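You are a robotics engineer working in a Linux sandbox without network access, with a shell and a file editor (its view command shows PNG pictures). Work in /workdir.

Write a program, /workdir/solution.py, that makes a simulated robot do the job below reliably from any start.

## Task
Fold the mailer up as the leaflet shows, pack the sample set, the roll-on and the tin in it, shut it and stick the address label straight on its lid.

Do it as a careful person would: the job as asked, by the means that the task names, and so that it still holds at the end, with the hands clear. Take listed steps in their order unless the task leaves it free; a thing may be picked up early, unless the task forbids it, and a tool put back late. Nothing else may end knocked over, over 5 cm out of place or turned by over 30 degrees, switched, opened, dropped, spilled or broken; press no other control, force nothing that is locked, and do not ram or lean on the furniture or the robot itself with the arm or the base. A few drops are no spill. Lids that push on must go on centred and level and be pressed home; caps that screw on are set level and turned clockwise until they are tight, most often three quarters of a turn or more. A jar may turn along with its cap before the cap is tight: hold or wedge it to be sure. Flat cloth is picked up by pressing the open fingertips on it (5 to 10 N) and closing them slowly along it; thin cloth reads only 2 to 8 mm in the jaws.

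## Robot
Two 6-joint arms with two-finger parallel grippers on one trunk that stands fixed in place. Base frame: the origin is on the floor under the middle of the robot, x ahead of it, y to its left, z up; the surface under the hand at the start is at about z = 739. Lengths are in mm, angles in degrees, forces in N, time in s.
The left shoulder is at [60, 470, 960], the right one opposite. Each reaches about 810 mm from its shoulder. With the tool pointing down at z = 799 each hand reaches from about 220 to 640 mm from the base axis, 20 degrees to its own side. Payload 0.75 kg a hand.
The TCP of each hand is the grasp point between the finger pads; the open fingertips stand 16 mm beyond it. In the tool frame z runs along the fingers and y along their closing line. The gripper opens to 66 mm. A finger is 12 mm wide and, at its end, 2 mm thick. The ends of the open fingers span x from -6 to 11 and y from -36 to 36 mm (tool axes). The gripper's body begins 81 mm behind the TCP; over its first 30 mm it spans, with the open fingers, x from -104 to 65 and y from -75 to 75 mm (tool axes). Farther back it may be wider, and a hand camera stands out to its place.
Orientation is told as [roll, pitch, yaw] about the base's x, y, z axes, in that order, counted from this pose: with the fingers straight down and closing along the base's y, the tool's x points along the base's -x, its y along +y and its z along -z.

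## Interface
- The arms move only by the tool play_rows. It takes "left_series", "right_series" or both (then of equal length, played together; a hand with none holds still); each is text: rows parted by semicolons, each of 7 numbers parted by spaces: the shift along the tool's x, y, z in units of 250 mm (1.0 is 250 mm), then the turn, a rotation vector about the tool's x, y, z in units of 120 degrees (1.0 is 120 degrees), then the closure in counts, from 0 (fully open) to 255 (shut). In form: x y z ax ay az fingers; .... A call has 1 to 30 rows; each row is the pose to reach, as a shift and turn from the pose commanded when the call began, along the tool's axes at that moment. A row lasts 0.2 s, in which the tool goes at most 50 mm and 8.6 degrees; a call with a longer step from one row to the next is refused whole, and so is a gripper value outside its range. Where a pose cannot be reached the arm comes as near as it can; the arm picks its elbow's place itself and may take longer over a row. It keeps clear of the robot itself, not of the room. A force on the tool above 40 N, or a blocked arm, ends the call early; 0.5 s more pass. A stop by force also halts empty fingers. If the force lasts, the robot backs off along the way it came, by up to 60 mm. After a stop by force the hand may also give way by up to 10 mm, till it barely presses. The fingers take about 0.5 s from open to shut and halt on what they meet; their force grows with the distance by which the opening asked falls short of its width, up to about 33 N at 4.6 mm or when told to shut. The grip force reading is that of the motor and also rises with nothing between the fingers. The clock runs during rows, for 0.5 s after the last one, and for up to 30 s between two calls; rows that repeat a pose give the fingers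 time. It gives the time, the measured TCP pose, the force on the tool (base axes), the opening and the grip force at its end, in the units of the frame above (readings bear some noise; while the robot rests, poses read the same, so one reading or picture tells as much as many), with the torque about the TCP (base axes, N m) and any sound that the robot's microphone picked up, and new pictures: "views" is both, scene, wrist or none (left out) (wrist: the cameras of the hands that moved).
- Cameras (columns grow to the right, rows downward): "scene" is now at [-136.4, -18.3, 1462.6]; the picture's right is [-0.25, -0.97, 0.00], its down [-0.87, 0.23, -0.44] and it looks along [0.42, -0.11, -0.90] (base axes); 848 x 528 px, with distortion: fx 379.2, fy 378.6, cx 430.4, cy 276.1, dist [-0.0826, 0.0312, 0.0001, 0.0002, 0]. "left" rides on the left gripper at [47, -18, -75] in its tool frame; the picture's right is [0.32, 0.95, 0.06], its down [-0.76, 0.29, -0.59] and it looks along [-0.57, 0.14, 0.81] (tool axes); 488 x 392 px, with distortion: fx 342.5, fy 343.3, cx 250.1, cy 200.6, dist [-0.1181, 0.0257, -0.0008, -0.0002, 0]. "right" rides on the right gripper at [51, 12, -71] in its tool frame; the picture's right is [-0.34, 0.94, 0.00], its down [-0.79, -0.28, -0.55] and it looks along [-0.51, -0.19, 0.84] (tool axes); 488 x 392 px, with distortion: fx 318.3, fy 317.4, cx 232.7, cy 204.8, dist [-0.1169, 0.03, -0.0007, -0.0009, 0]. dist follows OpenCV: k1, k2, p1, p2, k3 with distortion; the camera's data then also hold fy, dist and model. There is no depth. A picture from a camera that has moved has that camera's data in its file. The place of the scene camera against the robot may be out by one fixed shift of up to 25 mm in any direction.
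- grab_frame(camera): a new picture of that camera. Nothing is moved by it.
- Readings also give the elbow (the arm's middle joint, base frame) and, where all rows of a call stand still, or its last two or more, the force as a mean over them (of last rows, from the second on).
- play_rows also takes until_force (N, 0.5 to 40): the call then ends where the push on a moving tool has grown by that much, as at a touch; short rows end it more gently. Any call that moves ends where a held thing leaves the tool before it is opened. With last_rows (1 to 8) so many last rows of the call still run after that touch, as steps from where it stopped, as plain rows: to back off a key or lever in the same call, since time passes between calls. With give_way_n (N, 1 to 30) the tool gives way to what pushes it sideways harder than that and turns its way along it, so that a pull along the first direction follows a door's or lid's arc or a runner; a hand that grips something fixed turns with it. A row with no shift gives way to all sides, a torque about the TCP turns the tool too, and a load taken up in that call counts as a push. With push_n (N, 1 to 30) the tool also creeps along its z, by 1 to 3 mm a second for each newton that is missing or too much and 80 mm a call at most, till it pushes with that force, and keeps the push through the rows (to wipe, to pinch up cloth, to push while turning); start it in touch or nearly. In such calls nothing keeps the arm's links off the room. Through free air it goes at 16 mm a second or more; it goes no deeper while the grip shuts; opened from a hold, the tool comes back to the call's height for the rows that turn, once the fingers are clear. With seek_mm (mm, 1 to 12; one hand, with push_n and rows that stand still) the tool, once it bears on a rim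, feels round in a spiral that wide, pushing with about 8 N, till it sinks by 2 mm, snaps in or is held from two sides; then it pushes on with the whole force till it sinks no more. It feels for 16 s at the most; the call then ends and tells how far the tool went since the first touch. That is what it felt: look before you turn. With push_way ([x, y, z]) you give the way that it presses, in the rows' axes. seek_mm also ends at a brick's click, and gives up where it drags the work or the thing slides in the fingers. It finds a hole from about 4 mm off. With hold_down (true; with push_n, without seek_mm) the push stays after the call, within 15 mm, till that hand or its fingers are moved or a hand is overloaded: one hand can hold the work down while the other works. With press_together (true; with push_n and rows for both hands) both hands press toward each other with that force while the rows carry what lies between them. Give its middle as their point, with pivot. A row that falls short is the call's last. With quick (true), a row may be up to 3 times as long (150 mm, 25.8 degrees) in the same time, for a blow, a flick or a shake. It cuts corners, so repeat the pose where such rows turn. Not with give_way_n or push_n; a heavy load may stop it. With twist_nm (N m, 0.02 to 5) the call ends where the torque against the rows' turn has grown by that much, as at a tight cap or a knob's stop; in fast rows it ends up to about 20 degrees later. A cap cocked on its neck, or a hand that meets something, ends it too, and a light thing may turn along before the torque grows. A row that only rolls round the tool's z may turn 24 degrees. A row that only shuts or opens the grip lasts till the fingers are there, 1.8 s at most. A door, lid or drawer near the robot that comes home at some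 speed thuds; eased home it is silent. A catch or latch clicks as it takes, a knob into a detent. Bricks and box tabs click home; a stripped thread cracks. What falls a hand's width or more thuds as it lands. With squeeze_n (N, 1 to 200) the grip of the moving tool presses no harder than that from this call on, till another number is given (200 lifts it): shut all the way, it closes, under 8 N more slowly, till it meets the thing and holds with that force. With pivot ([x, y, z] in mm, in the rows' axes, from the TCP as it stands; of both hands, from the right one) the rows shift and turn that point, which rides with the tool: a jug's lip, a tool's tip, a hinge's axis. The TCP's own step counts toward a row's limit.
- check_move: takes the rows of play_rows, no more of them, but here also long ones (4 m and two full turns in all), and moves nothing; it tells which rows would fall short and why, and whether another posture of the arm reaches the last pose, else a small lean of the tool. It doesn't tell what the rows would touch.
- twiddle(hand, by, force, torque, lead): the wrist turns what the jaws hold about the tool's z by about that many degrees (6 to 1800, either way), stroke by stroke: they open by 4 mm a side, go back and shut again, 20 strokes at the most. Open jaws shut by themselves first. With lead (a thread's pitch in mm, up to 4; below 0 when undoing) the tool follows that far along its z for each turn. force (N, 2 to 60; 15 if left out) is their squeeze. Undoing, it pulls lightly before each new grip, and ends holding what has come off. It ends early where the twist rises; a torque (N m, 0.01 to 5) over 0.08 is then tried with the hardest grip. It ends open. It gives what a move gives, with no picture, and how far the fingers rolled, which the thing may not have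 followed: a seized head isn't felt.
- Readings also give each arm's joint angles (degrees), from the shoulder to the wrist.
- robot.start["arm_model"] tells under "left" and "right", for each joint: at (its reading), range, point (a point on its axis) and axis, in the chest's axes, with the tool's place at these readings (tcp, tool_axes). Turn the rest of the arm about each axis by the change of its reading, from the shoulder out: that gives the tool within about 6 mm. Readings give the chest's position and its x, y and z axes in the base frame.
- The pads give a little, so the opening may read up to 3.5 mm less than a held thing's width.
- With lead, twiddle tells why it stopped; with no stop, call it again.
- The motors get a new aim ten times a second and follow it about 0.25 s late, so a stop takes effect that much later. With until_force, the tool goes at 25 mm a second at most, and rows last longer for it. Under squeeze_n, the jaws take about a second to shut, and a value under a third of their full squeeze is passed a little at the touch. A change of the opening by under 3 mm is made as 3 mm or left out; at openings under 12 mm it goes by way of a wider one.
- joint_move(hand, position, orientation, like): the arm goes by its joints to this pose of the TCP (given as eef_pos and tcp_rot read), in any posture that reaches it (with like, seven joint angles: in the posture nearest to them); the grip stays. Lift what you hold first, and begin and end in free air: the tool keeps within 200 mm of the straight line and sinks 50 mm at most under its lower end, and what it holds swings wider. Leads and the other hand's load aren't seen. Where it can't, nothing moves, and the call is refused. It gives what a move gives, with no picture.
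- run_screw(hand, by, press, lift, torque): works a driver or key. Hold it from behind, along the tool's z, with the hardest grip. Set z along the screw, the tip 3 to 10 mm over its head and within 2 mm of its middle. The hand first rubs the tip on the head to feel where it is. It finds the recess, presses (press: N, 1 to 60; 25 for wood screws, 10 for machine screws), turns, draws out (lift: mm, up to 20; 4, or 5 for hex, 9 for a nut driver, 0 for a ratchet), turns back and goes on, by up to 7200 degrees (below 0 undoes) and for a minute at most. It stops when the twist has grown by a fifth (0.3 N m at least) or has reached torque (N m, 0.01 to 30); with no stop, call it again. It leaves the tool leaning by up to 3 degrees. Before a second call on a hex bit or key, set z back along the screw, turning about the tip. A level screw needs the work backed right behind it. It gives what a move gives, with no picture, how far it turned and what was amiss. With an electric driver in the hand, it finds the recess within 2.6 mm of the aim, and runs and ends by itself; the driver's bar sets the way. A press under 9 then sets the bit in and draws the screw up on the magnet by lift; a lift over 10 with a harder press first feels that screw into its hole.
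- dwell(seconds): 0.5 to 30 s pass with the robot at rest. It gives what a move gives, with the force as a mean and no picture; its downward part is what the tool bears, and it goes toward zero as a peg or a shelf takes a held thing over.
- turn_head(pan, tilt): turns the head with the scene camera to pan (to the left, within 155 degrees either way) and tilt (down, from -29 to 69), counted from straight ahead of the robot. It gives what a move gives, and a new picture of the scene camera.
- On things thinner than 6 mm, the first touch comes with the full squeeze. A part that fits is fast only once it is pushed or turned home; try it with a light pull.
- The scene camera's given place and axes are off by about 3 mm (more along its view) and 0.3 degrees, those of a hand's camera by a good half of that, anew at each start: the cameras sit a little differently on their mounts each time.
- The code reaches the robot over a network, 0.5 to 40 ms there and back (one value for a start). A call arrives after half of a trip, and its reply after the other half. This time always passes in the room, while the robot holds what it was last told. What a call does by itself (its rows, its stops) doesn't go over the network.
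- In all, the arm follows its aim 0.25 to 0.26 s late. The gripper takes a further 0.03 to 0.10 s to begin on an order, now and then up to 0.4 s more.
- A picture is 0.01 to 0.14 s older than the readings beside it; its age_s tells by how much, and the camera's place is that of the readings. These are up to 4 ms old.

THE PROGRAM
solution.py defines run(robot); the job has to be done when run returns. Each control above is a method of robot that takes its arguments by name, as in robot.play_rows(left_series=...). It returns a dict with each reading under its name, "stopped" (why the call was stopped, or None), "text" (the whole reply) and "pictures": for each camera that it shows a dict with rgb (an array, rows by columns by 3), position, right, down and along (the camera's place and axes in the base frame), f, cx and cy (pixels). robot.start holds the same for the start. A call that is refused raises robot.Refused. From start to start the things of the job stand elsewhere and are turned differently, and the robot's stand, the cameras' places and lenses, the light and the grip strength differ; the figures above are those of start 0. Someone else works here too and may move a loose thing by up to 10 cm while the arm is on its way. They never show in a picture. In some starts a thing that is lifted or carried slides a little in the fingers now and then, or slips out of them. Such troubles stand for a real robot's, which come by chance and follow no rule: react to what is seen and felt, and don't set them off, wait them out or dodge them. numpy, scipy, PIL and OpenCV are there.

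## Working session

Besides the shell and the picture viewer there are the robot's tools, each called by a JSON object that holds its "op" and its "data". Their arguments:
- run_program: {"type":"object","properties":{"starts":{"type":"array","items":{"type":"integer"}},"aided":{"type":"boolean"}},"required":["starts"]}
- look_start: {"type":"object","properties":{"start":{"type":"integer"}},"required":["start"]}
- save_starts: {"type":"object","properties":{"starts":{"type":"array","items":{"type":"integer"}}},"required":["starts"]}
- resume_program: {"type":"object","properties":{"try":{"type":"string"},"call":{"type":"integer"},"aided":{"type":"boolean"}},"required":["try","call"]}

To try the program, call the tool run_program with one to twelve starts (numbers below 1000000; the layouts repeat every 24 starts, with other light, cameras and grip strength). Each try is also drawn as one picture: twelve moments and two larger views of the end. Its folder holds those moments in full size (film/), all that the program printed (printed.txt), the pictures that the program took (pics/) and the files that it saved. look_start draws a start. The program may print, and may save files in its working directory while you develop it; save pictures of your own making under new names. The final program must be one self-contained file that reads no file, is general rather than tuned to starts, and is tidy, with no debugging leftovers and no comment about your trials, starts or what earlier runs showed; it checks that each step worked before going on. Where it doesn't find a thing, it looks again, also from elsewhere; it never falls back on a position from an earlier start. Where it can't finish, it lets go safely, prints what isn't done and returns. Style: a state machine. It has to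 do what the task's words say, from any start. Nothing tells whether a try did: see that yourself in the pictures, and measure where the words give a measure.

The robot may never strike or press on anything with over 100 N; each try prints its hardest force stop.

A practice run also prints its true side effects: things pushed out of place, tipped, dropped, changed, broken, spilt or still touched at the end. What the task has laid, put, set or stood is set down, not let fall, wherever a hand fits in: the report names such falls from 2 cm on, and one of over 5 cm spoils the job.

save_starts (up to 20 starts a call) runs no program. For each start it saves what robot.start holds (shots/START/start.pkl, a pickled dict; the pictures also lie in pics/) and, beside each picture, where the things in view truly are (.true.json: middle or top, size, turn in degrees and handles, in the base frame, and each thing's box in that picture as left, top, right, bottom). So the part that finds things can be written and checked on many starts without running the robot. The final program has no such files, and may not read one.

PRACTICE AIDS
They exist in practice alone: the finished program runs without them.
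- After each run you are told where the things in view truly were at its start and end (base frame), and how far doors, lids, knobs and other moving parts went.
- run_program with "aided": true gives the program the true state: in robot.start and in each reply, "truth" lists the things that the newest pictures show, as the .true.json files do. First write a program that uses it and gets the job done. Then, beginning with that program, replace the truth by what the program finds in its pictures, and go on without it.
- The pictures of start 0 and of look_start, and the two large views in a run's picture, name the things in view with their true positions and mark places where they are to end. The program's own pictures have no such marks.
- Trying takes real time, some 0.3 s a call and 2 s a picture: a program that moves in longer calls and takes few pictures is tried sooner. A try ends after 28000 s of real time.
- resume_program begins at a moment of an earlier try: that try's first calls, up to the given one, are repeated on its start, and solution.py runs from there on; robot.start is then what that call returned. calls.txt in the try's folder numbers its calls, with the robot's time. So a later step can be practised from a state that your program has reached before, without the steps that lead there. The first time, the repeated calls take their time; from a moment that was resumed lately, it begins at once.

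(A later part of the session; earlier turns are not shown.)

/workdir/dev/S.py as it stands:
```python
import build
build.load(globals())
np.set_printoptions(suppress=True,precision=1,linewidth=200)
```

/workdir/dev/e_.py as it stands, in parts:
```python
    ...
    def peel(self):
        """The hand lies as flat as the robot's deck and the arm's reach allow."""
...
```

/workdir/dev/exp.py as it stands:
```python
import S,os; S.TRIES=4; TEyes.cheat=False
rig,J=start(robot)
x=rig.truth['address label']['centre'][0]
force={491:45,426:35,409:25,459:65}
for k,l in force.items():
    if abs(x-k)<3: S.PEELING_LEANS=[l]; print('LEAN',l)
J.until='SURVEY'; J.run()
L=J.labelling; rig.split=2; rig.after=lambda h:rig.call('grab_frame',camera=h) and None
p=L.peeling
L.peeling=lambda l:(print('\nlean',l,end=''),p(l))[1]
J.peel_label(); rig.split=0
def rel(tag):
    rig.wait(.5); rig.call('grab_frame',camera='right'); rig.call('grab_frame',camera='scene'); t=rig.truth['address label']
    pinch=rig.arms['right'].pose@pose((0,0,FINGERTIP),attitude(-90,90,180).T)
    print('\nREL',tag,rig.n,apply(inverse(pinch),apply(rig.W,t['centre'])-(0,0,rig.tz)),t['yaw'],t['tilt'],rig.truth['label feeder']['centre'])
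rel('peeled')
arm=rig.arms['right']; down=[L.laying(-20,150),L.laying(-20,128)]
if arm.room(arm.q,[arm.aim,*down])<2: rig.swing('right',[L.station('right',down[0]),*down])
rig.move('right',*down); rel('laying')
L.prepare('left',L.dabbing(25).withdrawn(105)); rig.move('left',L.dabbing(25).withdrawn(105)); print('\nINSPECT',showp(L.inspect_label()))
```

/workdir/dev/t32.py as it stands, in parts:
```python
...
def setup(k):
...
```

View /workdir/pics/m.png

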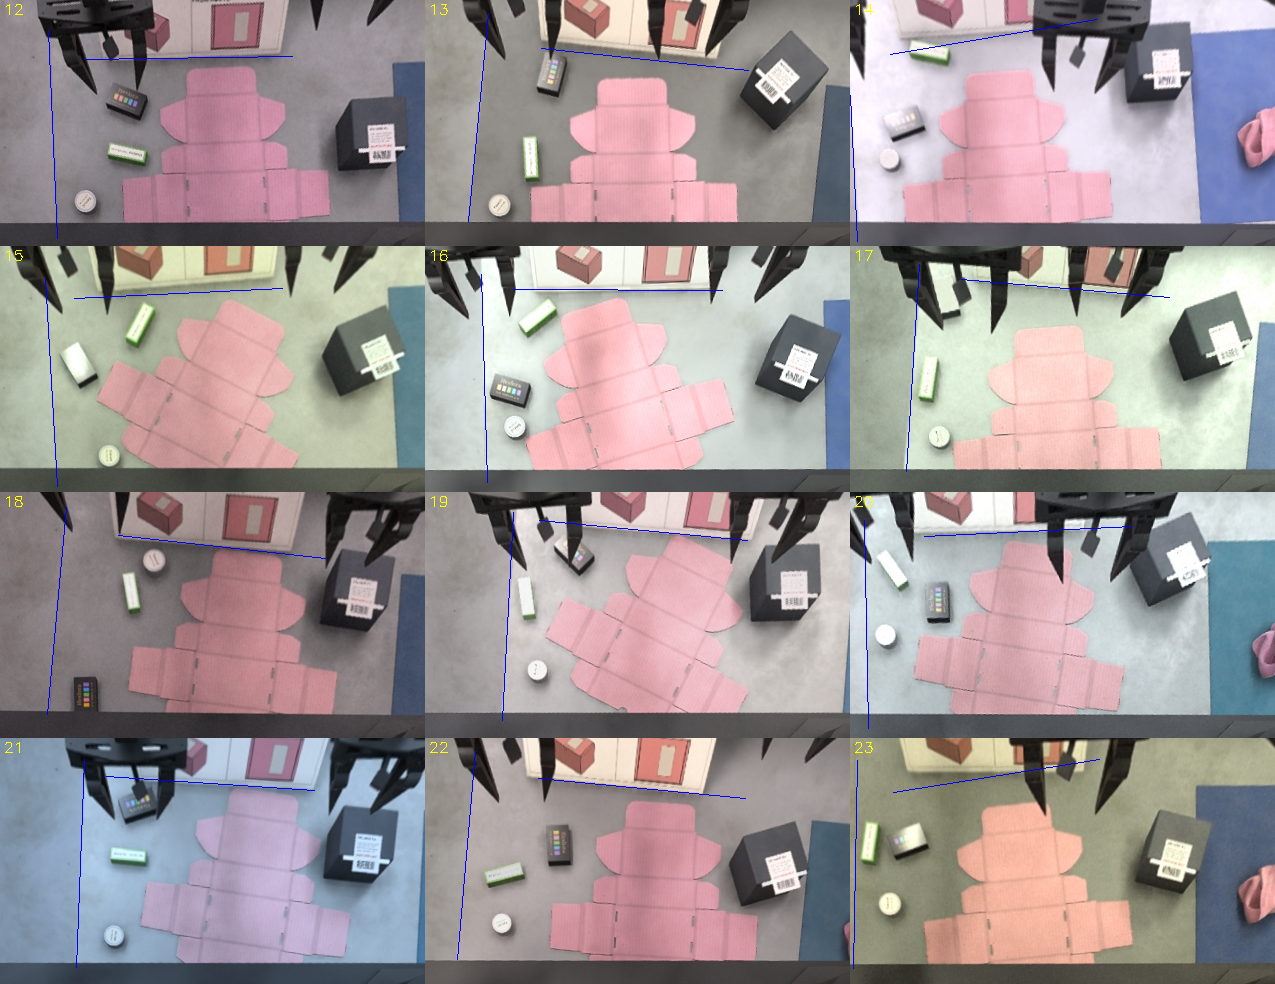

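{"op": "run_program", "data": {"starts": [12,22,16,17], "aided": true}}

```text
start 12: the program ran to its end; ended at 116 s after 86 calls; force stops 0; side effects: none; picture: runs/070_start12/film.png
truly, at the start (base frame, mm): mailer middle [285.0, -124.0, 736.0], turned -88.0 degrees; sample set middle [509.0, 111.0, 743.0], turned -111.0 degrees; mailer inside top [289.0, -124.0, 738.0], turned -88.0 degrees; roll-on middle [384.0, 110.0, 743.0], turned 78.0 degrees; tin middle [269.0, 208.0, 743.0], turned 140.0 degrees; address label middle [358.0, -451.0, 810.0], turned -87.0 degrees; mailer left inner wall middle [277.0, 86.0, 736.0], turned to 0.0 degrees (shut 90.0, open 0.0); mailer left wall top middle [278.0, 48.0, 736.0], turned to 0.0 degrees (shut 90.0, open 0.0); mailer left back ear middle [374.0, 0.0, 736.0], turned to 0.0 degrees (shut 90.0, open 0.0); mailer left outer wall middle [280.0, 9.0, 736.0], turned to -0.0 degrees (shut 90.0, open 0.0); mailer left lid wing middle [468.0, -4.0, 736.0], turned to 0.0 degrees (shut 90.0, open 0.0); mailer back wall middle [380.0, -121.0, 736.0], turned to -0.0 degrees (shut 90.0, open 0.0); mailer right back ear middle [383.0, -242.0, 736.0], turned to 0.0 degrees (shut 90.0, open 0.0); mailer right outer wall middle [291.0, -258.0, 736.0], turned to -0.0 degrees (shut 90.0, open 0.0); mailer lid middle [473.0, -117.0, 736.0], turned to -0.0 degrees (shut 90.0, open 0.0); mailer right wall top middle [292.0, -297.0, 736.0], turned to 0.0 degrees (shut 90.0, open 0.0)
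truly, at the end (base frame, mm): mailer middle [285.0, -124.0, 736.0], turned -88.0 degrees; sample set middle [509.0, 111.0, 743.0], turned -111.0 degrees; mailer inside top [289.0, -124.0, 738.0], turned -88.0 degrees; roll-on middle [384.0, 110.0, 743.0], turned 78.0 degrees; tin middle [269.0, 208.0, 743.0], turned 140.0 degrees; address label middle [358.0, -451.0, 810.0], turned -87.0 degrees; label feeder middle [401.0, -449.0, 772.0], turned -87.0 degrees; mailer right inner wall middle [294.0, -335.0, 736.0], turned to 0.0 degrees (shut 90.0, open 0.0); mailer right wall top middle [292.0, -297.0, 736.0], turned to 0.0 degrees (shut 90.0, open 0.0); mailer right outer wall middle [291.0, -258.0, 736.0], turned to -0.0 degrees (shut 90.0, open 0.0); mailer right back ear middle [383.0, -242.0, 736.0], turned to 0.0 degrees (shut 90.0, open 0.0); mailer right front ear middle [197.0, -249.0, 736.0], turned to -0.0 degrees (shut 90.0, open 0.0); mailer right lid wing middle [477.0, -231.0, 736.0], turned to 0.0 degrees (shut 90.0, open 0.0); face cloth middle [350.0, -710.0, 761.0], its own corners [[319.0, -652.0, 740.0], [384.0, -747.0, 742.0], [419.0, -809.0, 740.0], [386.0, -662.0, 771.0]], 23% lying open; mailer back wall middle [380.0, -121.0, 736.0], turned to -0.0 degrees (shut 90.0, open 0.0); mailer front wall middle [191.0, -128.0, 736.0], turned to 0.0 degrees (shut 90.0, open 0.0)
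truly, parts that move: mailer left inner wall turns from 90 (shut) to 0 (open) degrees: 0 at the start, 0 to 0 on the way, 0 at the end; mailer left wall top turns from 90 (shut) to 0 (open) degrees: 0 at the start, 0 to 0 on the way, 0 at the end; mailer left back ear turns from 90 (shut) to 0 (open) degrees: 0 at the start, 0 to 0 on the way, 0 at the end; mailer left outer wall turns from 90 (shut) to 0 (open) degrees: -0 at the start, -0 to -0 on the way, -0 at the end; mailer left lid wing turns from 90 (shut) to 0 (open) degrees: 0 at the start, 0 to 0 on the way, 0 at the end; mailer back wall turns from 90 (shut) to 0 (open) degrees: -0 at the start, -0 to -0 on the way, -0 at the end; mailer right back ear turns from 90 (shut) to 0 (open) degrees: 0 at the start, 0 to 0 on the way, 0 at the end; mailer right outer wall turns from 90 (shut) to 0 (open) degrees: -0 at the start, -0 to -0 on the way, -0 at the end

start 22: the program ran to its end; ended at 125 s after 88 calls; force stops 0; side effects: none; picture: runs/070_start22/film.png
truly, at the start (base frame, mm): mailer middle [292.0, -130.0, 738.0], turned -93.0 degrees; sample set middle [494.0, 97.0, 745.0], turned -177.0 degrees; mailer inside top [296.0, -130.0, 740.0], turned -93.0 degrees; roll-on middle [424.0, 225.0, 744.0], turned -76.0 degrees; tin middle [305.0, 229.0, 745.0], turned 114.0 degrees; address label middle [377.0, -394.0, 812.0], turned -74.0 degrees; label feeder middle [419.0, -382.0, 774.0], turned -74.0 degrees; mailer right back ear middle [378.0, -257.0, 738.0], turned to 0.0 degrees (shut 90.0, open 0.0); mailer right lid wing middle [473.0, -254.0, 738.0], turned to 0.0 degrees (shut 90.0, open 0.0); mailer left inner wall middle [305.0, 81.0, 738.0], turned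 to 0.0 degrees (shut 90.0, open 0.0); mailer left wall top middle [303.0, 43.0, 738.0], turned to 0.0 degrees (shut 90.0, open 0.0); mailer right outer wall middle [284.0, -264.0, 738.0], turned to -0.0 degrees (shut 90.0, open 0.0); mailer right wall top middle [282.0, -303.0, 738.0], turned to 0.0 degrees (shut 90.0, open 0.0); mailer left outer wall middle [300.0, 4.0, 738.0], turned to -0.0 degrees (shut 90.0, open 0.0); mailer right inner wall middle [280.0, -341.0, 738.0], turned to 0.0 degrees (shut 90.0, open 0.0); mailer back wall middle [387.0, -136.0, 738.0], turned to -0.0 degrees (shut 90.0, open 0.0)
truly, at the end (base frame, mm): mailer middle [292.0, -130.0, 738.0], turned -93.0 degrees; sample set middle [494.0, 97.0, 745.0], turned -177.0 degrees; mailer inside top [296.0, -130.0, 740.0], turned -93.0 degrees; roll-on middle [424.0, 225.0, 744.0], turned -76.0 degrees; tin middle [305.0, 229.0, 745.0], turned 114.0 degrees; address label middle [377.0, -394.0, 812.0], turned -74.0 degrees; label feeder middle [419.0, -382.0, 774.0], turned -74.0 degrees; mailer right inner wall middle [280.0, -341.0, 738.0], turned to 0.0 degrees (shut 90.0, open 0.0); mailer right wall top middle [282.0, -303.0, 738.0], turned to 0.0 degrees (shut 90.0, open 0.0); mailer right outer wall middle [284.0, -264.0, 738.0], turned to -0.0 degrees (shut 90.0, open 0.0); mailer right back ear middle [378.0, -257.0, 738.0], turned to 0.0 degrees (shut 90.0, open 0.0); face cloth middle [283.0, -659.0, 763.0], its own corners [[261.0, -598.0, 742.0], [311.0, -701.0, 744.0], [338.0, -767.0, 742.0], [325.0, -617.0, 773.0]], 23% lying open; mailer right lid wing middle [473.0, -254.0, 738.0], turned to 0.0 degrees (shut 90.0, open 0.0); mailer right front ear middle [192.0, -246.0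, 738.0], turned to -0.0 degrees (shut 90.0, open 0.0); mailer back wall middle [387.0, -136.0, 738.0], turned to -0.0 degrees (shut 90.0, open 0.0); mailer lid middle [479.0, -141.0, 738.0], turned to -0.0 degrees (shut 90.0, open 0.0)
truly, parts that move: mailer right back ear turns from 90 (shut) to 0 (open) degrees: 0 at the start, 0 to 0 on the way, 0 at the end; mailer right lid wing turns from 90 (shut) to 0 (open) degrees: 0 at the start, 0 to 0 on the way, 0 at the end; mailer left inner wall turns from 90 (shut) to 0 (open) degrees: 0 at the start, 0 to 0 on the way, 0 at the end; mailer left wall top turns from 90 (shut) to 0 (open) degrees: 0 at the start, 0 to 0 on the way, 0 at the end; mailer right outer wall turns from 90 (shut) to 0 (open) degrees: -0 at the start, -0 to -0 on the way, -0 at the end; mailer right wall top turns from 90 (shut) to 0 (open) degrees: 0 at the start, 0 to 0 on the way, 0 at the end; mailer left outer wall turns from 90 (shut) to 0 (open) degrees: -0 at the start, -0 to -0 on the way, -0 at the end; mailer right inner wall turns from 90 (shut) to 0 (open) degrees: 0 at the start, 0 to 0 on the way, 0 at the end

start 16: the program ran to its end; ended at 116 s after 86 calls; force stops 0; side effects: none; picture: runs/070_start16/film.png
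truly, at the start (base frame, mm): mailer middle [317.0, -72.0, 734.0], turned -73.0 degrees; sample set middle [406.0, 211.0, 741.0], turned -106.0 degrees; mailer inside top [321.0, -71.0, 736.0], turned -73.0 degrees; roll-on middle [578.0, 145.0, 741.0], turned 128.0 degrees; tin middle [317.0, 199.0, 741.0], turned 128.0 degrees; address label middle [409.0, -429.0, 808.0], turned -112.0 degrees; mailer left back ear middle [371.0, 71.0, 734.0], turned to 0.0 degrees (shut 90.0, open 0.0); mailer left lid wing middle [463.0, 91.0, 734.0], turned to 0.0 degrees (shut 90.0, open 0.0); mailer left inner wall middle [255.0, 130.0, 734.0], turned to 0.0 degrees (shut 90.0, open 0.0); mailer right outer wall middle [356.0, -200.0, 734.0], turned to -0.0 degrees (shut 90.0, open 0.0); mailer left wall top middle [266.0, 93.0, 734.0], turned to 0.0 degrees (shut 90.0, open 0.0); mailer right wall top middle [367.0, -238.0, 734.0], turned to 0.0 degrees (shut 90.0, open 0.0); mailer right inner wall middle [378.0, -274.0, 734.0], turned to 0.0 degrees (shut 90.0, open 0.0); mailer left outer wall middle [278.0, 56.0, 734.0], turned to -0.0 degrees (shut 90.0, open 0.0); mailer right back ear middle [441.0, -161.0, 734.0], turned to 0.0 degrees (shut 90.0, open 0.0); mailer right front ear middle [263.0, -215.0, 734.0], turned to -0.0 degrees (shut 90.0, open 0.0)
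truly, at the end (base frame, mm): mailer middle [317.0, -72.0, 734.0], turned -73.0 degrees; sample set middle [406.0, 211.0, 741.0], turned -106.0 degrees; mailer inside top [321.0, -71.0, 736.0], turned -73.0 degrees; roll-on middle [578.0, 145.0, 741.0], turned 128.0 degrees; tin middle [317.0, 199.0, 741.0], turned 128.0 degrees; address label middle [409.0, -429.0, 808.0], turned -112.0 degrees; label feeder middle [449.0, -445.0, 770.0], turned -112.0 degrees; mailer right inner wall middle [378.0, -274.0, 734.0], turned to 0.0 degrees (shut 90.0, open 0.0); mailer right wall top middle [367.0, -238.0, 734.0], turned to 0.0 degrees (shut 90.0, open 0.0); mailer right front ear middle [263.0, -215.0, 734.0], turned to -0.0 degrees (shut 90.0, open 0.0); mailer right outer wall middle [356.0, -200.0, 734.0], turned to -0.0 degrees (shut 90.0, open 0.0); face cloth middle [365.0, -715.0, 759.0], its own corners [[336.0, -657.0, 737.0], [398.0, -754.0, 740.0], [432.0, -817.0, 738.0], [402.0, -669.0, 769.0]], 23% lying open; mailer right back ear middle [441.0, -161.0, 734.0], turned to 0.0 degrees (shut 90.0, open 0.0); mailer left inner wall middle [255.0, 130.0, 734.0], turned to 0.0 degrees (shut 90.0, open 0.0); mailer left wall top middle [266.0, 93.0, 734.0], turned to 0.0 degrees (shut 90.0, open 0.0); mailer front wall middle [227.0, -100.0, 734.0], turned to 0.0 degrees (shut 90.0, open 0.0)
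truly, parts that move: mailer left back ear turns from 90 (shut) to 0 (open) degrees: 0 at the start, 0 to 0 on the way, 0 at the end; mailer left lid wing turns from 90 (shut) to 0 (open) degrees: 0 at the start, 0 to 0 on the way, 0 at the end; mailer left inner wall turns from 90 (shut) to 0 (open) degrees: 0 at the start, 0 to 0 on the way, 0 at the end; mailer right outer wall turns from 90 (shut) to 0 (open) degrees: -0 at the start, -0 to -0 on the way, -0 at the end; mailer left wall top turns from 90 (shut) to 0 (open) degrees: 0 at the start, 0 to 0 on the way, 0 at the end; mailer right wall top turns from 90 (shut) to 0 (open) degrees: 0 at the start, 0 to 0 on the way, 0 at the end; mailer right inner wall turns from 90 (shut) to 0 (open) degrees: 0 at the start, 0 to 0 on the way, 0 at the end; mailer left outer wall turns from 90 (shut) to 0 (open) degrees: -0 at the start, -0 to -0 on the way, -0 at the end

start 17: the program ran to its end; ended at 116 s after 86 calls; force stops 0; side effects: none; picture: runs/070_start17/film.png
truly, at the start (base frame, mm): mailer middle [252.0, -78.0, 739.0], turned -86.0 degrees; sample set middle [627.0, 187.0, 745.0], turned -166.0 degrees; mailer inside top [256.0, -78.0, 740.0], turned -86.0 degrees; roll-on middle [432.0, 226.0, 746.0], turned -8.0 degrees; tin middle [294.0, 200.0, 745.0], turned 13.0 degrees; address label middle [459.0, -435.0, 813.0], turned -71.0 degrees; mailer back wall middle [346.0, -71.0, 739.0], turned to -0.0 degrees (shut 90.0, open 0.0); mailer right back ear middle [353.0, -193.0, 739.0], turned to 0.0 degrees (shut 90.0, open 0.0); mailer lid middle [439.0, -65.0, 739.0], turned to -0.0 degrees (shut 90.0, open 0.0); mailer right outer wall middle [261.0, -212.0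, 739.0], turned to -0.0 degrees (shut 90.0, open 0.0); mailer right lid wing middle [447.0, -178.0, 739.0], turned to 0.0 degrees (shut 90.0, open 0.0); mailer left wall top middle [239.0, 94.0, 739.0], turned to 0.0 degrees (shut 90.0, open 0.0); mailer left outer wall middle [242.0, 56.0, 739.0], turned to -0.0 degrees (shut 90.0, open 0.0); mailer right wall top middle [264.0, -251.0, 739.0], turned to 0.0 degrees (shut 90.0, open 0.0); mailer left inner wall middle [237.0, 132.0, 739.0], turned to 0.0 degrees (shut 90.0, open 0.0); mailer left back ear middle [336.0, 50.0, 739.0], turned to 0.0 degrees (shut 90.0, open 0.0)
truly, at the end (base frame, mm): mailer middle [252.0, -78.0, 739.0], turned -86.0 degrees; sample set middle [627.0, 187.0, 745.0], turned -166.0 degrees; mailer inside top [256.0, -78.0, 740.0], turned -86.0 degrees; roll-on middle [432.0, 226.0, 746.0], turned -8.0 degrees; tin middle [294.0, 200.0, 745.0], turned 13.0 degrees; address label middle [459.0, -435.0, 813.0], turned -71.0 degrees; label feeder middle [500.0, -420.0, 775.0], turned -71.0 degrees; mailer right inner wall middle [267.0, -289.0, 739.0], turned to 0.0 degrees (shut 90.0, open 0.0); mailer right wall top middle [264.0, -251.0, 739.0], turned to 0.0 degrees (shut 90.0, open 0.0); mailer right outer wall middle [261.0, -212.0, 739.0], turned to -0.0 degrees (shut 90.0, open 0.0); face cloth middle [297.0, -714.0, 763.0], its own corners [[275.0, -653.0, 742.0], [326.0, -756.0, 745.0], [353.0, -822.0, 742.0], [339.0, -672.0, 774.0]], 23% lying open; mailer right back ear middle [353.0, -193.0, 739.0], turned to 0.0 degrees (shut 90.0, open 0.0); mailer right front ear middle [168.0, -206.0, 739.0], turned to -0.0 degrees (shut 90.0, open 0.0); mailer right lid wing middle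 [447.0, -178.0, 739.0], turned to 0.0 degrees (shut 90.0, open 0.0); mailer left inner wall middle [237.0, 132.0, 739.0], turned to 0.0 degrees (shut 90.0, open 0.0); mailer left wall top middle [239.0, 94.0, 739.0], turned to 0.0 degrees (shut 90.0, open 0.0)
truly, parts that move: mailer back wall turns from 90 (shut) to 0 (open) degrees: -0 at the start, -0 to -0 on the way, -0 at the end; mailer right back ear turns from 90 (shut) to 0 (open) degrees: 0 at the start, 0 to 0 on the way, 0 at the end; mailer lid turns from 90 (shut) to 0 (open) degrees: -0 at the start, -0 to -0 on the way, -0 at the end; mailer right outer wall turns from 90 (shut) to 0 (open) degrees: -0 at the start, -0 to -0 on the way, -0 at the end; mailer right lid wing turns from 90 (shut) to 0 (open) degrees: 0 at the start, 0 to 0 on the way, 0 at the end; mailer left wall top turns from 90 (shut) to 0 (open) degrees: 0 at the start, 0 to 0 on the way, 0 at the end; mailer left outer wall turns from 90 (shut) to 0 (open) degrees: -0 at the start, -0 to -0 on the way, -0 at the end; mailer right wall top turns from 90 (shut) to 0 (open) degrees: 0 at the start, 0 to 0 on the way, 0 at the end
```

```bash
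cd /workdir/dev; tail -4 ../runs/070_start12/out.txt; sed -i "s/J.until='SURVEY'/J.until='LAY_OUT'/" exp.py; cat > /tmp/chk.py <<'EOF'
import sys; sys.path.insert(0,'/workdir/dev')
from t32b import *
for k in (12,22,16):
    J=setup(k); rig=J.rig; rig.__class__=Dry; rig.J=J; rig.near={}; rig.t=rig.tc=0; rig.w=0; e=J.eyes; L=J.labelling
    e.picture=lambda c:None; e.search_near=lambda s,*a:s; L.peel(); print(k,rig.t,rig.near)
EOF
python3 /tmp/chk.py
```

```text
  File "/workdir/dev/src/50_eyes.py", line 172, in obstacles
    "leaflet": (self.leaflet @ pose(axes=turn("x", -20)), (-600, 0, -50), (600, 200, 400))}
                ~~~~~~~~~~~~~^~~~~~~~~~~~~~~~~~~~~~~~~~~
ValueError: matmul: Input operand 0 does not have enough dimensions (has 0, gufunc core with signature (n?,k),(k,m?)->(n?,m?) requires 1)
12 7.0000000000000036 {}
22 6.200000000000003 {('peel:325', 'deck'): np.float64(5.9750197732971975)}
16 5.8000000000000025 {}
```

{"op": "run_program", "data": {"starts": [12,16,17], "aided": true}}

```text
start 12: the program ran to its end; ended at 126 s after 96 calls; force stops 0; side effects: none; picture: runs/071_start12/film.png
truly, at the start (base frame, mm): mailer middle [285.0, -124.0, 736.0], turned -88.0 degrees; sample set middle [509.0, 111.0, 743.0], turned -111.0 degrees; mailer inside top [289.0, -124.0, 738.0], turned -88.0 degrees; roll-on middle [384.0, 110.0, 743.0], turned 78.0 degrees; tin middle [269.0, 208.0, 743.0], turned 140.0 degrees; address label middle [358.0, -451.0, 810.0], turned -87.0 degrees; mailer left inner wall middle [277.0, 86.0, 736.0], turned to 0.0 degrees (shut 90.0, open 0.0); mailer left wall top middle [278.0, 48.0, 736.0], turned to 0.0 degrees (shut 90.0, open 0.0); mailer left back ear middle [374.0, 0.0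, 736.0], turned to 0.0 degrees (shut 90.0, open 0.0); mailer left outer wall middle [280.0, 9.0, 736.0], turned to -0.0 degrees (shut 90.0, open 0.0); mailer left lid wing middle [468.0, -4.0, 736.0], turned to 0.0 degrees (shut 90.0, open 0.0); mailer back wall middle [380.0, -121.0, 736.0], turned to -0.0 degrees (shut 90.0, open 0.0); mailer right back ear middle [383.0, -242.0, 736.0], turned to 0.0 degrees (shut 90.0, open 0.0); mailer right outer wall middle [291.0, -258.0, 736.0], turned to -0.0 degrees (shut 90.0, open 0.0); mailer lid middle [473.0, -117.0, 736.0], turned to -0.0 degrees (shut 90.0, open 0.0); mailer right wall top middle [292.0, -297.0, 736.0], turned to 0.0 degrees (shut 90.0, open 0.0)
truly, at the end (base frame, mm): mailer middle [285.0, -124.0, 736.0], turned -88.0 degrees; sample set middle [509.0, 111.0, 743.0], turned -111.0 degrees; mailer inside top [289.0, -124.0, 738.0], turned -88.0 degrees; roll-on middle [384.0, 110.0, 743.0], turned 78.0 degrees; tin middle [269.0, 208.0, 743.0], turned 140.0 degrees; address label middle [358.0, -451.0, 810.0], turned -87.0 degrees; label feeder middle [401.0, -449.0, 772.0], turned -87.0 degrees; mailer right inner wall middle [294.0, -335.0, 736.0], turned to 0.0 degrees (shut 90.0, open 0.0); mailer right wall top middle [292.0, -297.0, 736.0], turned to 0.0 degrees (shut 90.0, open 0.0); mailer right outer wall middle [291.0, -258.0, 736.0], turned to -0.0 degrees (shut 90.0, open 0.0); mailer right front ear middle [197.0, -249.0, 736.0], turned to -0.0 degrees (shut 90.0, open 0.0); mailer right back ear middle [383.0, -242.0, 736.0], turned to 0.0 degrees (shut 90.0, open 0.0); face cloth middle [350.0, -710.0, 761.0], its own corners [[319.0, -652.0, 740.0], [384.0, -747.0, 742.0],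 [419.0, -809.0, 740.0], [386.0, -662.0, 771.0]], 23% lying open; mailer right lid wing middle [477.0, -231.0, 736.0], turned to 0.0 degrees (shut 90.0, open 0.0); mailer front wall middle [191.0, -128.0, 736.0], turned to 0.0 degrees (shut 90.0, open 0.0); mailer back wall middle [380.0, -121.0, 736.0], turned to -0.0 degrees (shut 90.0, open 0.0)
truly, parts that move: mailer left inner wall turns from 90 (shut) to 0 (open) degrees: 0 at the start, 0 to 0 on the way, 0 at the end; mailer left wall top turns from 90 (shut) to 0 (open) degrees: 0 at the start, 0 to 0 on the way, 0 at the end; mailer left back ear turns from 90 (shut) to 0 (open) degrees: 0 at the start, 0 to 0 on the way, 0 at the end; mailer left outer wall turns from 90 (shut) to 0 (open) degrees: -0 at the start, -0 to -0 on the way, -0 at the end; mailer left lid wing turns from 90 (shut) to 0 (open) degrees: 0 at the start, 0 to 0 on the way, 0 at the end; mailer back wall turns from 90 (shut) to 0 (open) degrees: -0 at the start, -0 to -0 on the way, -0 at the end; mailer right back ear turns from 90 (shut) to 0 (open) degrees: 0 at the start, 0 to 0 on the way, 0 at the end; mailer right outer wall turns from 90 (shut) to 0 (open) degrees: -0 at the start, -0 to -0 on the way, -0 at the end

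start 16: the program ran to its end; ended at 146 s after 121 calls; force stops 0; side effects: wj label is still touched; picture: runs/071_start16/film.png
truly, at the start (base frame, mm): mailer middle [317.0, -72.0, 734.0], turned -73.0 degrees; sample set middle [406.0, 211.0, 741.0], turned -106.0 degrees; mailer inside top [321.0, -71.0, 736.0], turned -73.0 degrees; roll-on middle [578.0, 145.0, 741.0], turned 128.0 degrees; tin middle [317.0, 199.0, 741.0], turned 128.0 degrees; address label middle [409.0, -429.0, 808.0], turned -112.0 degrees; mailer left back ear middle [371.0, 71.0, 734.0], turned to 0.0 degrees (shut 90.0, open 0.0); mailer left lid wing middle [463.0, 91.0, 734.0], turned to 0.0 degrees (shut 90.0, open 0.0); mailer left inner wall middle [255.0, 130.0, 734.0], turned to 0.0 degrees (shut 90.0, open 0.0); mailer right outer wall middle [356.0, -200.0, 734.0], turned to -0.0 degrees (shut 90.0, open 0.0); mailer left wall top middle [266.0, 93.0, 734.0], turned to 0.0 degrees (shut 90.0, open 0.0); mailer right wall top middle [367.0, -238.0, 734.0], turned to 0.0 degrees (shut 90.0, open 0.0); mailer right inner wall middle [378.0, -274.0, 734.0], turned to 0.0 degrees (shut 90.0, open 0.0); mailer left outer wall middle [278.0, 56.0, 734.0], turned to -0.0 degrees (shut 90.0, open 0.0); mailer right back ear middle [441.0, -161.0, 734.0], turned to 0.0 degrees (shut 90.0, open 0.0); mailer right front ear middle [263.0, -215.0, 734.0], turned to -0.0 degrees (shut 90.0, open 0.0)
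truly, at the end (base frame, mm): mailer middle [317.0, -72.0, 734.0], turned -73.0 degrees; sample set middle [406.0, 211.0, 741.0], turned -106.0 degrees; mailer inside top [321.0, -71.0, 736.0], turned -73.0 degrees; roll-on middle [578.0, 145.0, 741.0], turned 128.0 degrees; tin middle [317.0, 199.0, 741.0], turned 128.0 degrees; address label middle [326.0, -90.0, 840.0], turned -73.0 degrees; mailer front wall middle [227.0, -100.0, 734.0], turned to 0.0 degrees (shut 90.0, open 0.0); mailer right front ear middle [263.0, -215.0, 734.0], turned to -0.0 degrees (shut 90.0, open 0.0); mailer right outer wall middle [356.0, -200.0, 734.0], turned to -0.0 degrees (shut 90.0, open 0.0); mailer back wall middle [407.0, -45.0, 734.0], turned to -0.0 degrees (shut 90.0, open 0.0); mailer left outer wall middle [278.0, 56.0, 734.0], turned to -0.0 degrees (shut 90.0, open 0.0); mailer left back ear middle [371.0, 71.0, 734.0], turned to 0.0 degrees (shut 90.0, open 0.0); mailer right wall top middle [367.0, -238.0, 734.0], turned to 0.0 degrees (shut 90.0, open 0.0); mailer right back ear middle [441.0, -161.0, 734.0], turned to 0.0 degrees (shut 90.0, open 0.0); mailer left wall top middle [266.0, 93.0, 734.0], turned to 0.0 degrees (shut 90.0, open 0.0); mailer right inner wall middle [378.0, -274.0, 734.0], turned to 0.0 degrees (shut 90.0, open 0.0)
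truly, parts that move: mailer left back ear turns from 90 (shut) to 0 (open) degrees: 0 at the start, 0 to 0 on the way, 0 at the end; mailer left lid wing turns from 90 (shut) to 0 (open) degrees: 0 at the start, 0 to 0 on the way, 0 at the end; mailer left inner wall turns from 90 (shut) to 0 (open) degrees: 0 at the start, 0 to 0 on the way, 0 at the end; mailer right outer wall turns from 90 (shut) to 0 (open) degrees: -0 at the start, -0 to -0 on the way, -0 at the end; mailer left wall top turns from 90 (shut) to 0 (open) degrees: 0 at the start, 0 to 0 on the way, 0 at the end; mailer right wall top turns from 90 (shut) to 0 (open) degrees: 0 at the start, 0 to 0 on the way, 0 at the end; mailer right inner wall turns from 90 (shut) to 0 (open) degrees: 0 at the start, 0 to 0 on the way, 0 at the end; mailer left outer wall turns from 90 (shut) to 0 (open) degrees: -0 at the start, -0 to -0 on the way, -0 at the end

start 17: the program ran to its end; ended at 143 s after 115 calls; force stops 0; side effects: wj label is still touched; picture: runs/071_start17/film.png
truly, at the start (base frame, mm): mailer middle [252.0, -78.0, 739.0], turned -86.0 degrees; sample set middle [627.0, 187.0, 745.0], turned -166.0 degrees; mailer inside top [256.0, -78.0, 740.0], turned -86.0 degrees; roll-on middle [432.0, 226.0, 746.0], turned -8.0 degrees; tin middle [294.0, 200.0, 745.0], turned 13.0 degrees; address label middle [459.0, -435.0, 813.0], turned -71.0 degrees; mailer back wall middle [346.0, -71.0, 739.0], turned to -0.0 degrees (shut 90.0, open 0.0); mailer right back ear middle [353.0, -193.0, 739.0], turned to 0.0 degrees (shut 90.0, open 0.0); mailer lid middle [439.0, -65.0, 739.0], turned to -0.0 degrees (shut 90.0, open 0.0); mailer right outer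 wall middle [261.0, -212.0, 739.0], turned to -0.0 degrees (shut 90.0, open 0.0); mailer right lid wing middle [447.0, -178.0, 739.0], turned to 0.0 degrees (shut 90.0, open 0.0); mailer left wall top middle [239.0, 94.0, 739.0], turned to 0.0 degrees (shut 90.0, open 0.0); mailer left outer wall middle [242.0, 56.0, 739.0], turned to -0.0 degrees (shut 90.0, open 0.0); mailer right wall top middle [264.0, -251.0, 739.0], turned to 0.0 degrees (shut 90.0, open 0.0); mailer left inner wall middle [237.0, 132.0, 739.0], turned to 0.0 degrees (shut 90.0, open 0.0); mailer left back ear middle [336.0, 50.0, 739.0], turned to 0.0 degrees (shut 90.0, open 0.0)
truly, at the end (base frame, mm): mailer middle [252.0, -78.0, 739.0], turned -86.0 degrees; mailer inside top [256.0, -78.0, 740.0], turned -86.0 degrees; roll-on middle [432.0, 226.0, 746.0], turned -8.0 degrees; tin middle [294.0, 200.0, 745.0], turned 13.0 degrees; address label middle [259.0, -97.0, 848.0], turned -86.0 degrees; mailer front wall middle [158.0, -85.0, 739.0], turned to -0.0 degrees (shut 90.0, open 0.0); mailer right front ear middle [168.0, -206.0, 739.0], turned to -0.0 degrees (shut 90.0, open 0.0); mailer right outer wall middle [261.0, -212.0, 739.0], turned to -0.0 degrees (shut 90.0, open 0.0); mailer back wall middle [346.0, -71.0, 739.0], turned to -0.0 degrees (shut 90.0, open 0.0); mailer left outer wall middle [242.0, 56.0, 739.0], turned to -0.0 degrees (shut 90.0, open 0.0); mailer left back ear middle [336.0, 50.0, 739.0], turned to 0.0 degrees (shut 90.0, open 0.0); mailer right wall top middle [264.0, -251.0, 739.0], turned to 0.0 degrees (shut 90.0, open 0.0); mailer right back ear middle [353.0, -193.0, 739.0], turned to 0.0 degrees (shut 90.0, open 0.0); mailer left wall top middle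 [239.0, 94.0, 739.0], turned to 0.0 degrees (shut 90.0, open 0.0); mailer right inner wall middle [267.0, -289.0, 739.0], turned to 0.0 degrees (shut 90.0, open 0.0); mailer lid middle [439.0, -65.0, 739.0], turned to -0.0 degrees (shut 90.0, open 0.0)
truly, parts that move: mailer back wall turns from 90 (shut) to 0 (open) degrees: -0 at the start, -0 to -0 on the way, -0 at the end; mailer right back ear turns from 90 (shut) to 0 (open) degrees: 0 at the start, 0 to 0 on the way, 0 at the end; mailer lid turns from 90 (shut) to 0 (open) degrees: -0 at the start, -0 to -0 on the way, -0 at the end; mailer right outer wall turns from 90 (shut) to 0 (open) degrees: -0 at the start, -0 to -0 on the way, -0 at the end; mailer right lid wing turns from 90 (shut) to 0 (open) degrees: 0 at the start, 0 to 0 on the way, 0 at the end; mailer left wall top turns from 90 (shut) to 0 (open) degrees: 0 at the start, 0 to 0 on the way, 0 at the end; mailer left outer wall turns from 90 (shut) to 0 (open) degrees: -0 at the start, -0 to -0 on the way, -0 at the end; mailer right wall top turns from 90 (shut) to 0 (open) degrees: 0 at the start, 0 to 0 on the way, 0 at the end
```

```bash
cd /workdir/runs; for k in 12 16 17; do echo == $k; sed -n '/^lean/,$p' 071_start$k/out.txt | grep -v '^lean' | cut -c1-130 | sed 's/ F [-0-9,]* / /' | tail -32; done
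```

```text
== 12
  92 123s peel:316  q 37,-24,144,132,-32,-18
#! right peel:317 room j3 8 jump 69
  93 125s peel:317  [R lag 3,0,6 o66]
# 095_right address label (355 -451 y3) ERR 0,4,0
#! right peel:322 room j4 -5 jump 27 [R lag 3,0,6 o66]Traceback (most recent call last):
  File "solution.py", line 8, in run
    try: exec(compile('from harness import *\n'+src,'exp','exec'),env)
         ~~~~^^^^^^^^^^^^^^^^^^^^^^^^^^^^^^^^^^^^^^^^^^^^^^^^^^^^^^^^^
  File "exp", line 12, in <module>
  File "/workdir/dev/src/80_job.py", line 256, in peel_label
    self.labelling.peel()
    ~~~~~~~~~~~~~~~~~~~^^
  File "/workdir/dev/src/70_carrying.py", line 322, in peel
    self.rig.move("right", *near[1:], speed=80)
    ~~~~~~~~~~~~~^^^^^^^^^^^^^^^^^^^^^^^^^^^^^^
  File "/workdir/dev/src/30_motion.py", line 217, in move
    self.move_both({side: ways}, speed, **options)
    ~~~~~~~~~~~~~~^^^^^^^^^^^^^^^^^^^^^^^^^^^^^^^^
  File "/workdir/dev/harness.py", line 53, in move_both
    try: super().move_both(paths,*a,**k)
         ~~~~~~~~~~~~~~~~~^^^^^^^^^^^^^^
  File "/workdir/dev/src/30_motion.py", line 221, in move_both
    rows = {side: [Way(T, way.opening) for T, way in zip(self.arms[side].commands(ways), ways)] for side, ways in aims.items()}
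                                                         ~~~~~~~~~~~~~~~~~~~~~~~~^^^^^^
  File "/workdir/dev/harness.py", line 137, in commands
    return _c(s,ways)
  File "/workdir/dev/src/30_motion.py", line 135, in commands
    raise Trouble(f"the {self.side} arm does not reach {way.pose[:3, 3].round()}")
S.Trouble: the right arm does not reach [ 299. -457.  117.]
== 16
  92 123s peel:316  q 39,-13,126,150,-55,-12
  93 124s peel:317  [R lag 0,-1,0 o66]
# 095_right address label (411 -428 y-22) ERR 1,0,0
  96 127s peel:322  [R lag 1,1,0 o50]
  97 128s peel:323  [R lag -1,-1,-1 o46]
  99 129s peel:323 addr(411,-428,80 y-112 t0) [R lag -1,0,0 o38]
  101 130s peel:323 addr(411,-428,82 y-112 t0) [R lag -1,1,0 o31]
  103 131s peel:323 addr(413,-429,84 y-112 t0) [R lag -1,0,0 o23]
  105 132s peel:323 addr(415,-430,86 y-112 t0) [R lag 0,-1,0 o7]
  107 133s peel:323 addr(416,-431,88 y-113 t0) [R lag 1,-1,2 o0]
  109 136s peel:325 addr(376,-412,128 y-113 t67) [R lag 0,1,1 o0]
REL peeled 112 [28.8  0.2 -2.1] -113.0 67 [449.0, -445.0, 770.0]

  113 140s <module>:20 addr(326,-89,108 y-73 t36) [R lag -3,-3,-3 o0]
REL laying 116 [29.9 -0.6 -3.5] -73.0 33 [449.0, -445.0, 770.0]

  117 143s <module>:21 addr(327,-89,108 y-73 t33) q 30,-5,119,27,48,-62
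  118 145s <module>:21  [L lag -1,1,0 o0]
INSPECT (2 -4 y0)
== 17
  92 121s peel:316  q 30,-26,158,29,-17,65
  93 123s peel:317  [R lag -1,-1,1 o66]
# 095_right address label (464 -432 y19) ERR 1,3,0
  96 126s peel:322  [R lag 0,0,-1 o25]
  97 127s peel:323  [R lag -1,0,-1 o16]
  99 128s peel:323 addr(465,-434,80 y-71 t1) [R lag 1,1,3 o0]
  101 128s peel:323 addr(465,-434,80 y-71 t0) [R lag 1,1,3 o0]
  103 132s peel:325 addr(435,-445,128 y-71 t31) [R lag -1,1,-1 o0]
REL peeled 106 [28.2 -2.5 -3.2] -71.0 31 [500.0, -420.0, 775.0]

  107 136s <module>:20 addr(263,-97,110 y-86 t36) [R lag -1,-4,-2 o0]
REL laying 110 [29.   1.4 -1.6] -86.0 33 [500.0, -420.0, 775.0]

  111 139s <module>:21 addr(264,-97,110 y-86 t33) q 27,-3,117,33,56,-71
  112 142s <module>:21  [L lag -1,1,0 o0]
INSPECT (-1 11 y-1)
```

```bash
cd /workdir; ls dev dev/src; wc -l dev/src/*
```

```text
dev:
S.py
__pycache__
blank.py
build.py
cal0.pkl
cal1.pkl
clr.py
core.py
crop.py
d1.py
d2.py
d3.py
des.py
e_.py
ed.py
exp.py
fin
harness.py
l0.py
l1.py
lab.py
last
lines.pkl
loader.py
mont.py
o1
o2
old_hands3.py
old_hands7.py
old_harness7.py
ov
p2.sh
pre1.py
q1.py
q2.py
q3.py
q4.py
show
sim.py
solution_068.py
src
t1.py
t10.py
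t11.py
t12.py
t13.py
t14.py
t15.py
t16.py
t17.py
t17b.py
t18.py
t19.py
t2.py
t20.py
t21.py
t22.py
t23.py
t24.py
t25.py
t25m.py
t26.py
t27.py
t28.py
t29.py
t3.py
t30.py
t31.py
t32.py
t32b.py
t33.py
t34.py
t35.py
t36.py
t37.py
t37b.py
t38.py
t39.py
t4.py
t40.py
t41.py
t42.py
t43.py
t44.py
t45.py
t46.py
t47.py
t48.py
t49.py
t5.py
t50.py
t51.py
t6.py
t7.py
t8.py
t9.py
top.py
viz.py

dev/src:
10_core.py
15_pictures.py
20_mailer.py
30_motion.py
40_finding.py
50_eyes.py
60_hands.py
70_carrying.py
80_job.py
   155 dev/src/10_core.py
   146 dev/src/15_pictures.py
   160 dev/src/20_mailer.py
   286 dev/src/30_motion.py
   272 dev/src/40_finding.py
   177 dev/src/50_eyes.py
   496 dev/src/60_hands.py
   371 dev/src/70_carrying.py
   274 dev/src/80_job.py
  2337 total
```

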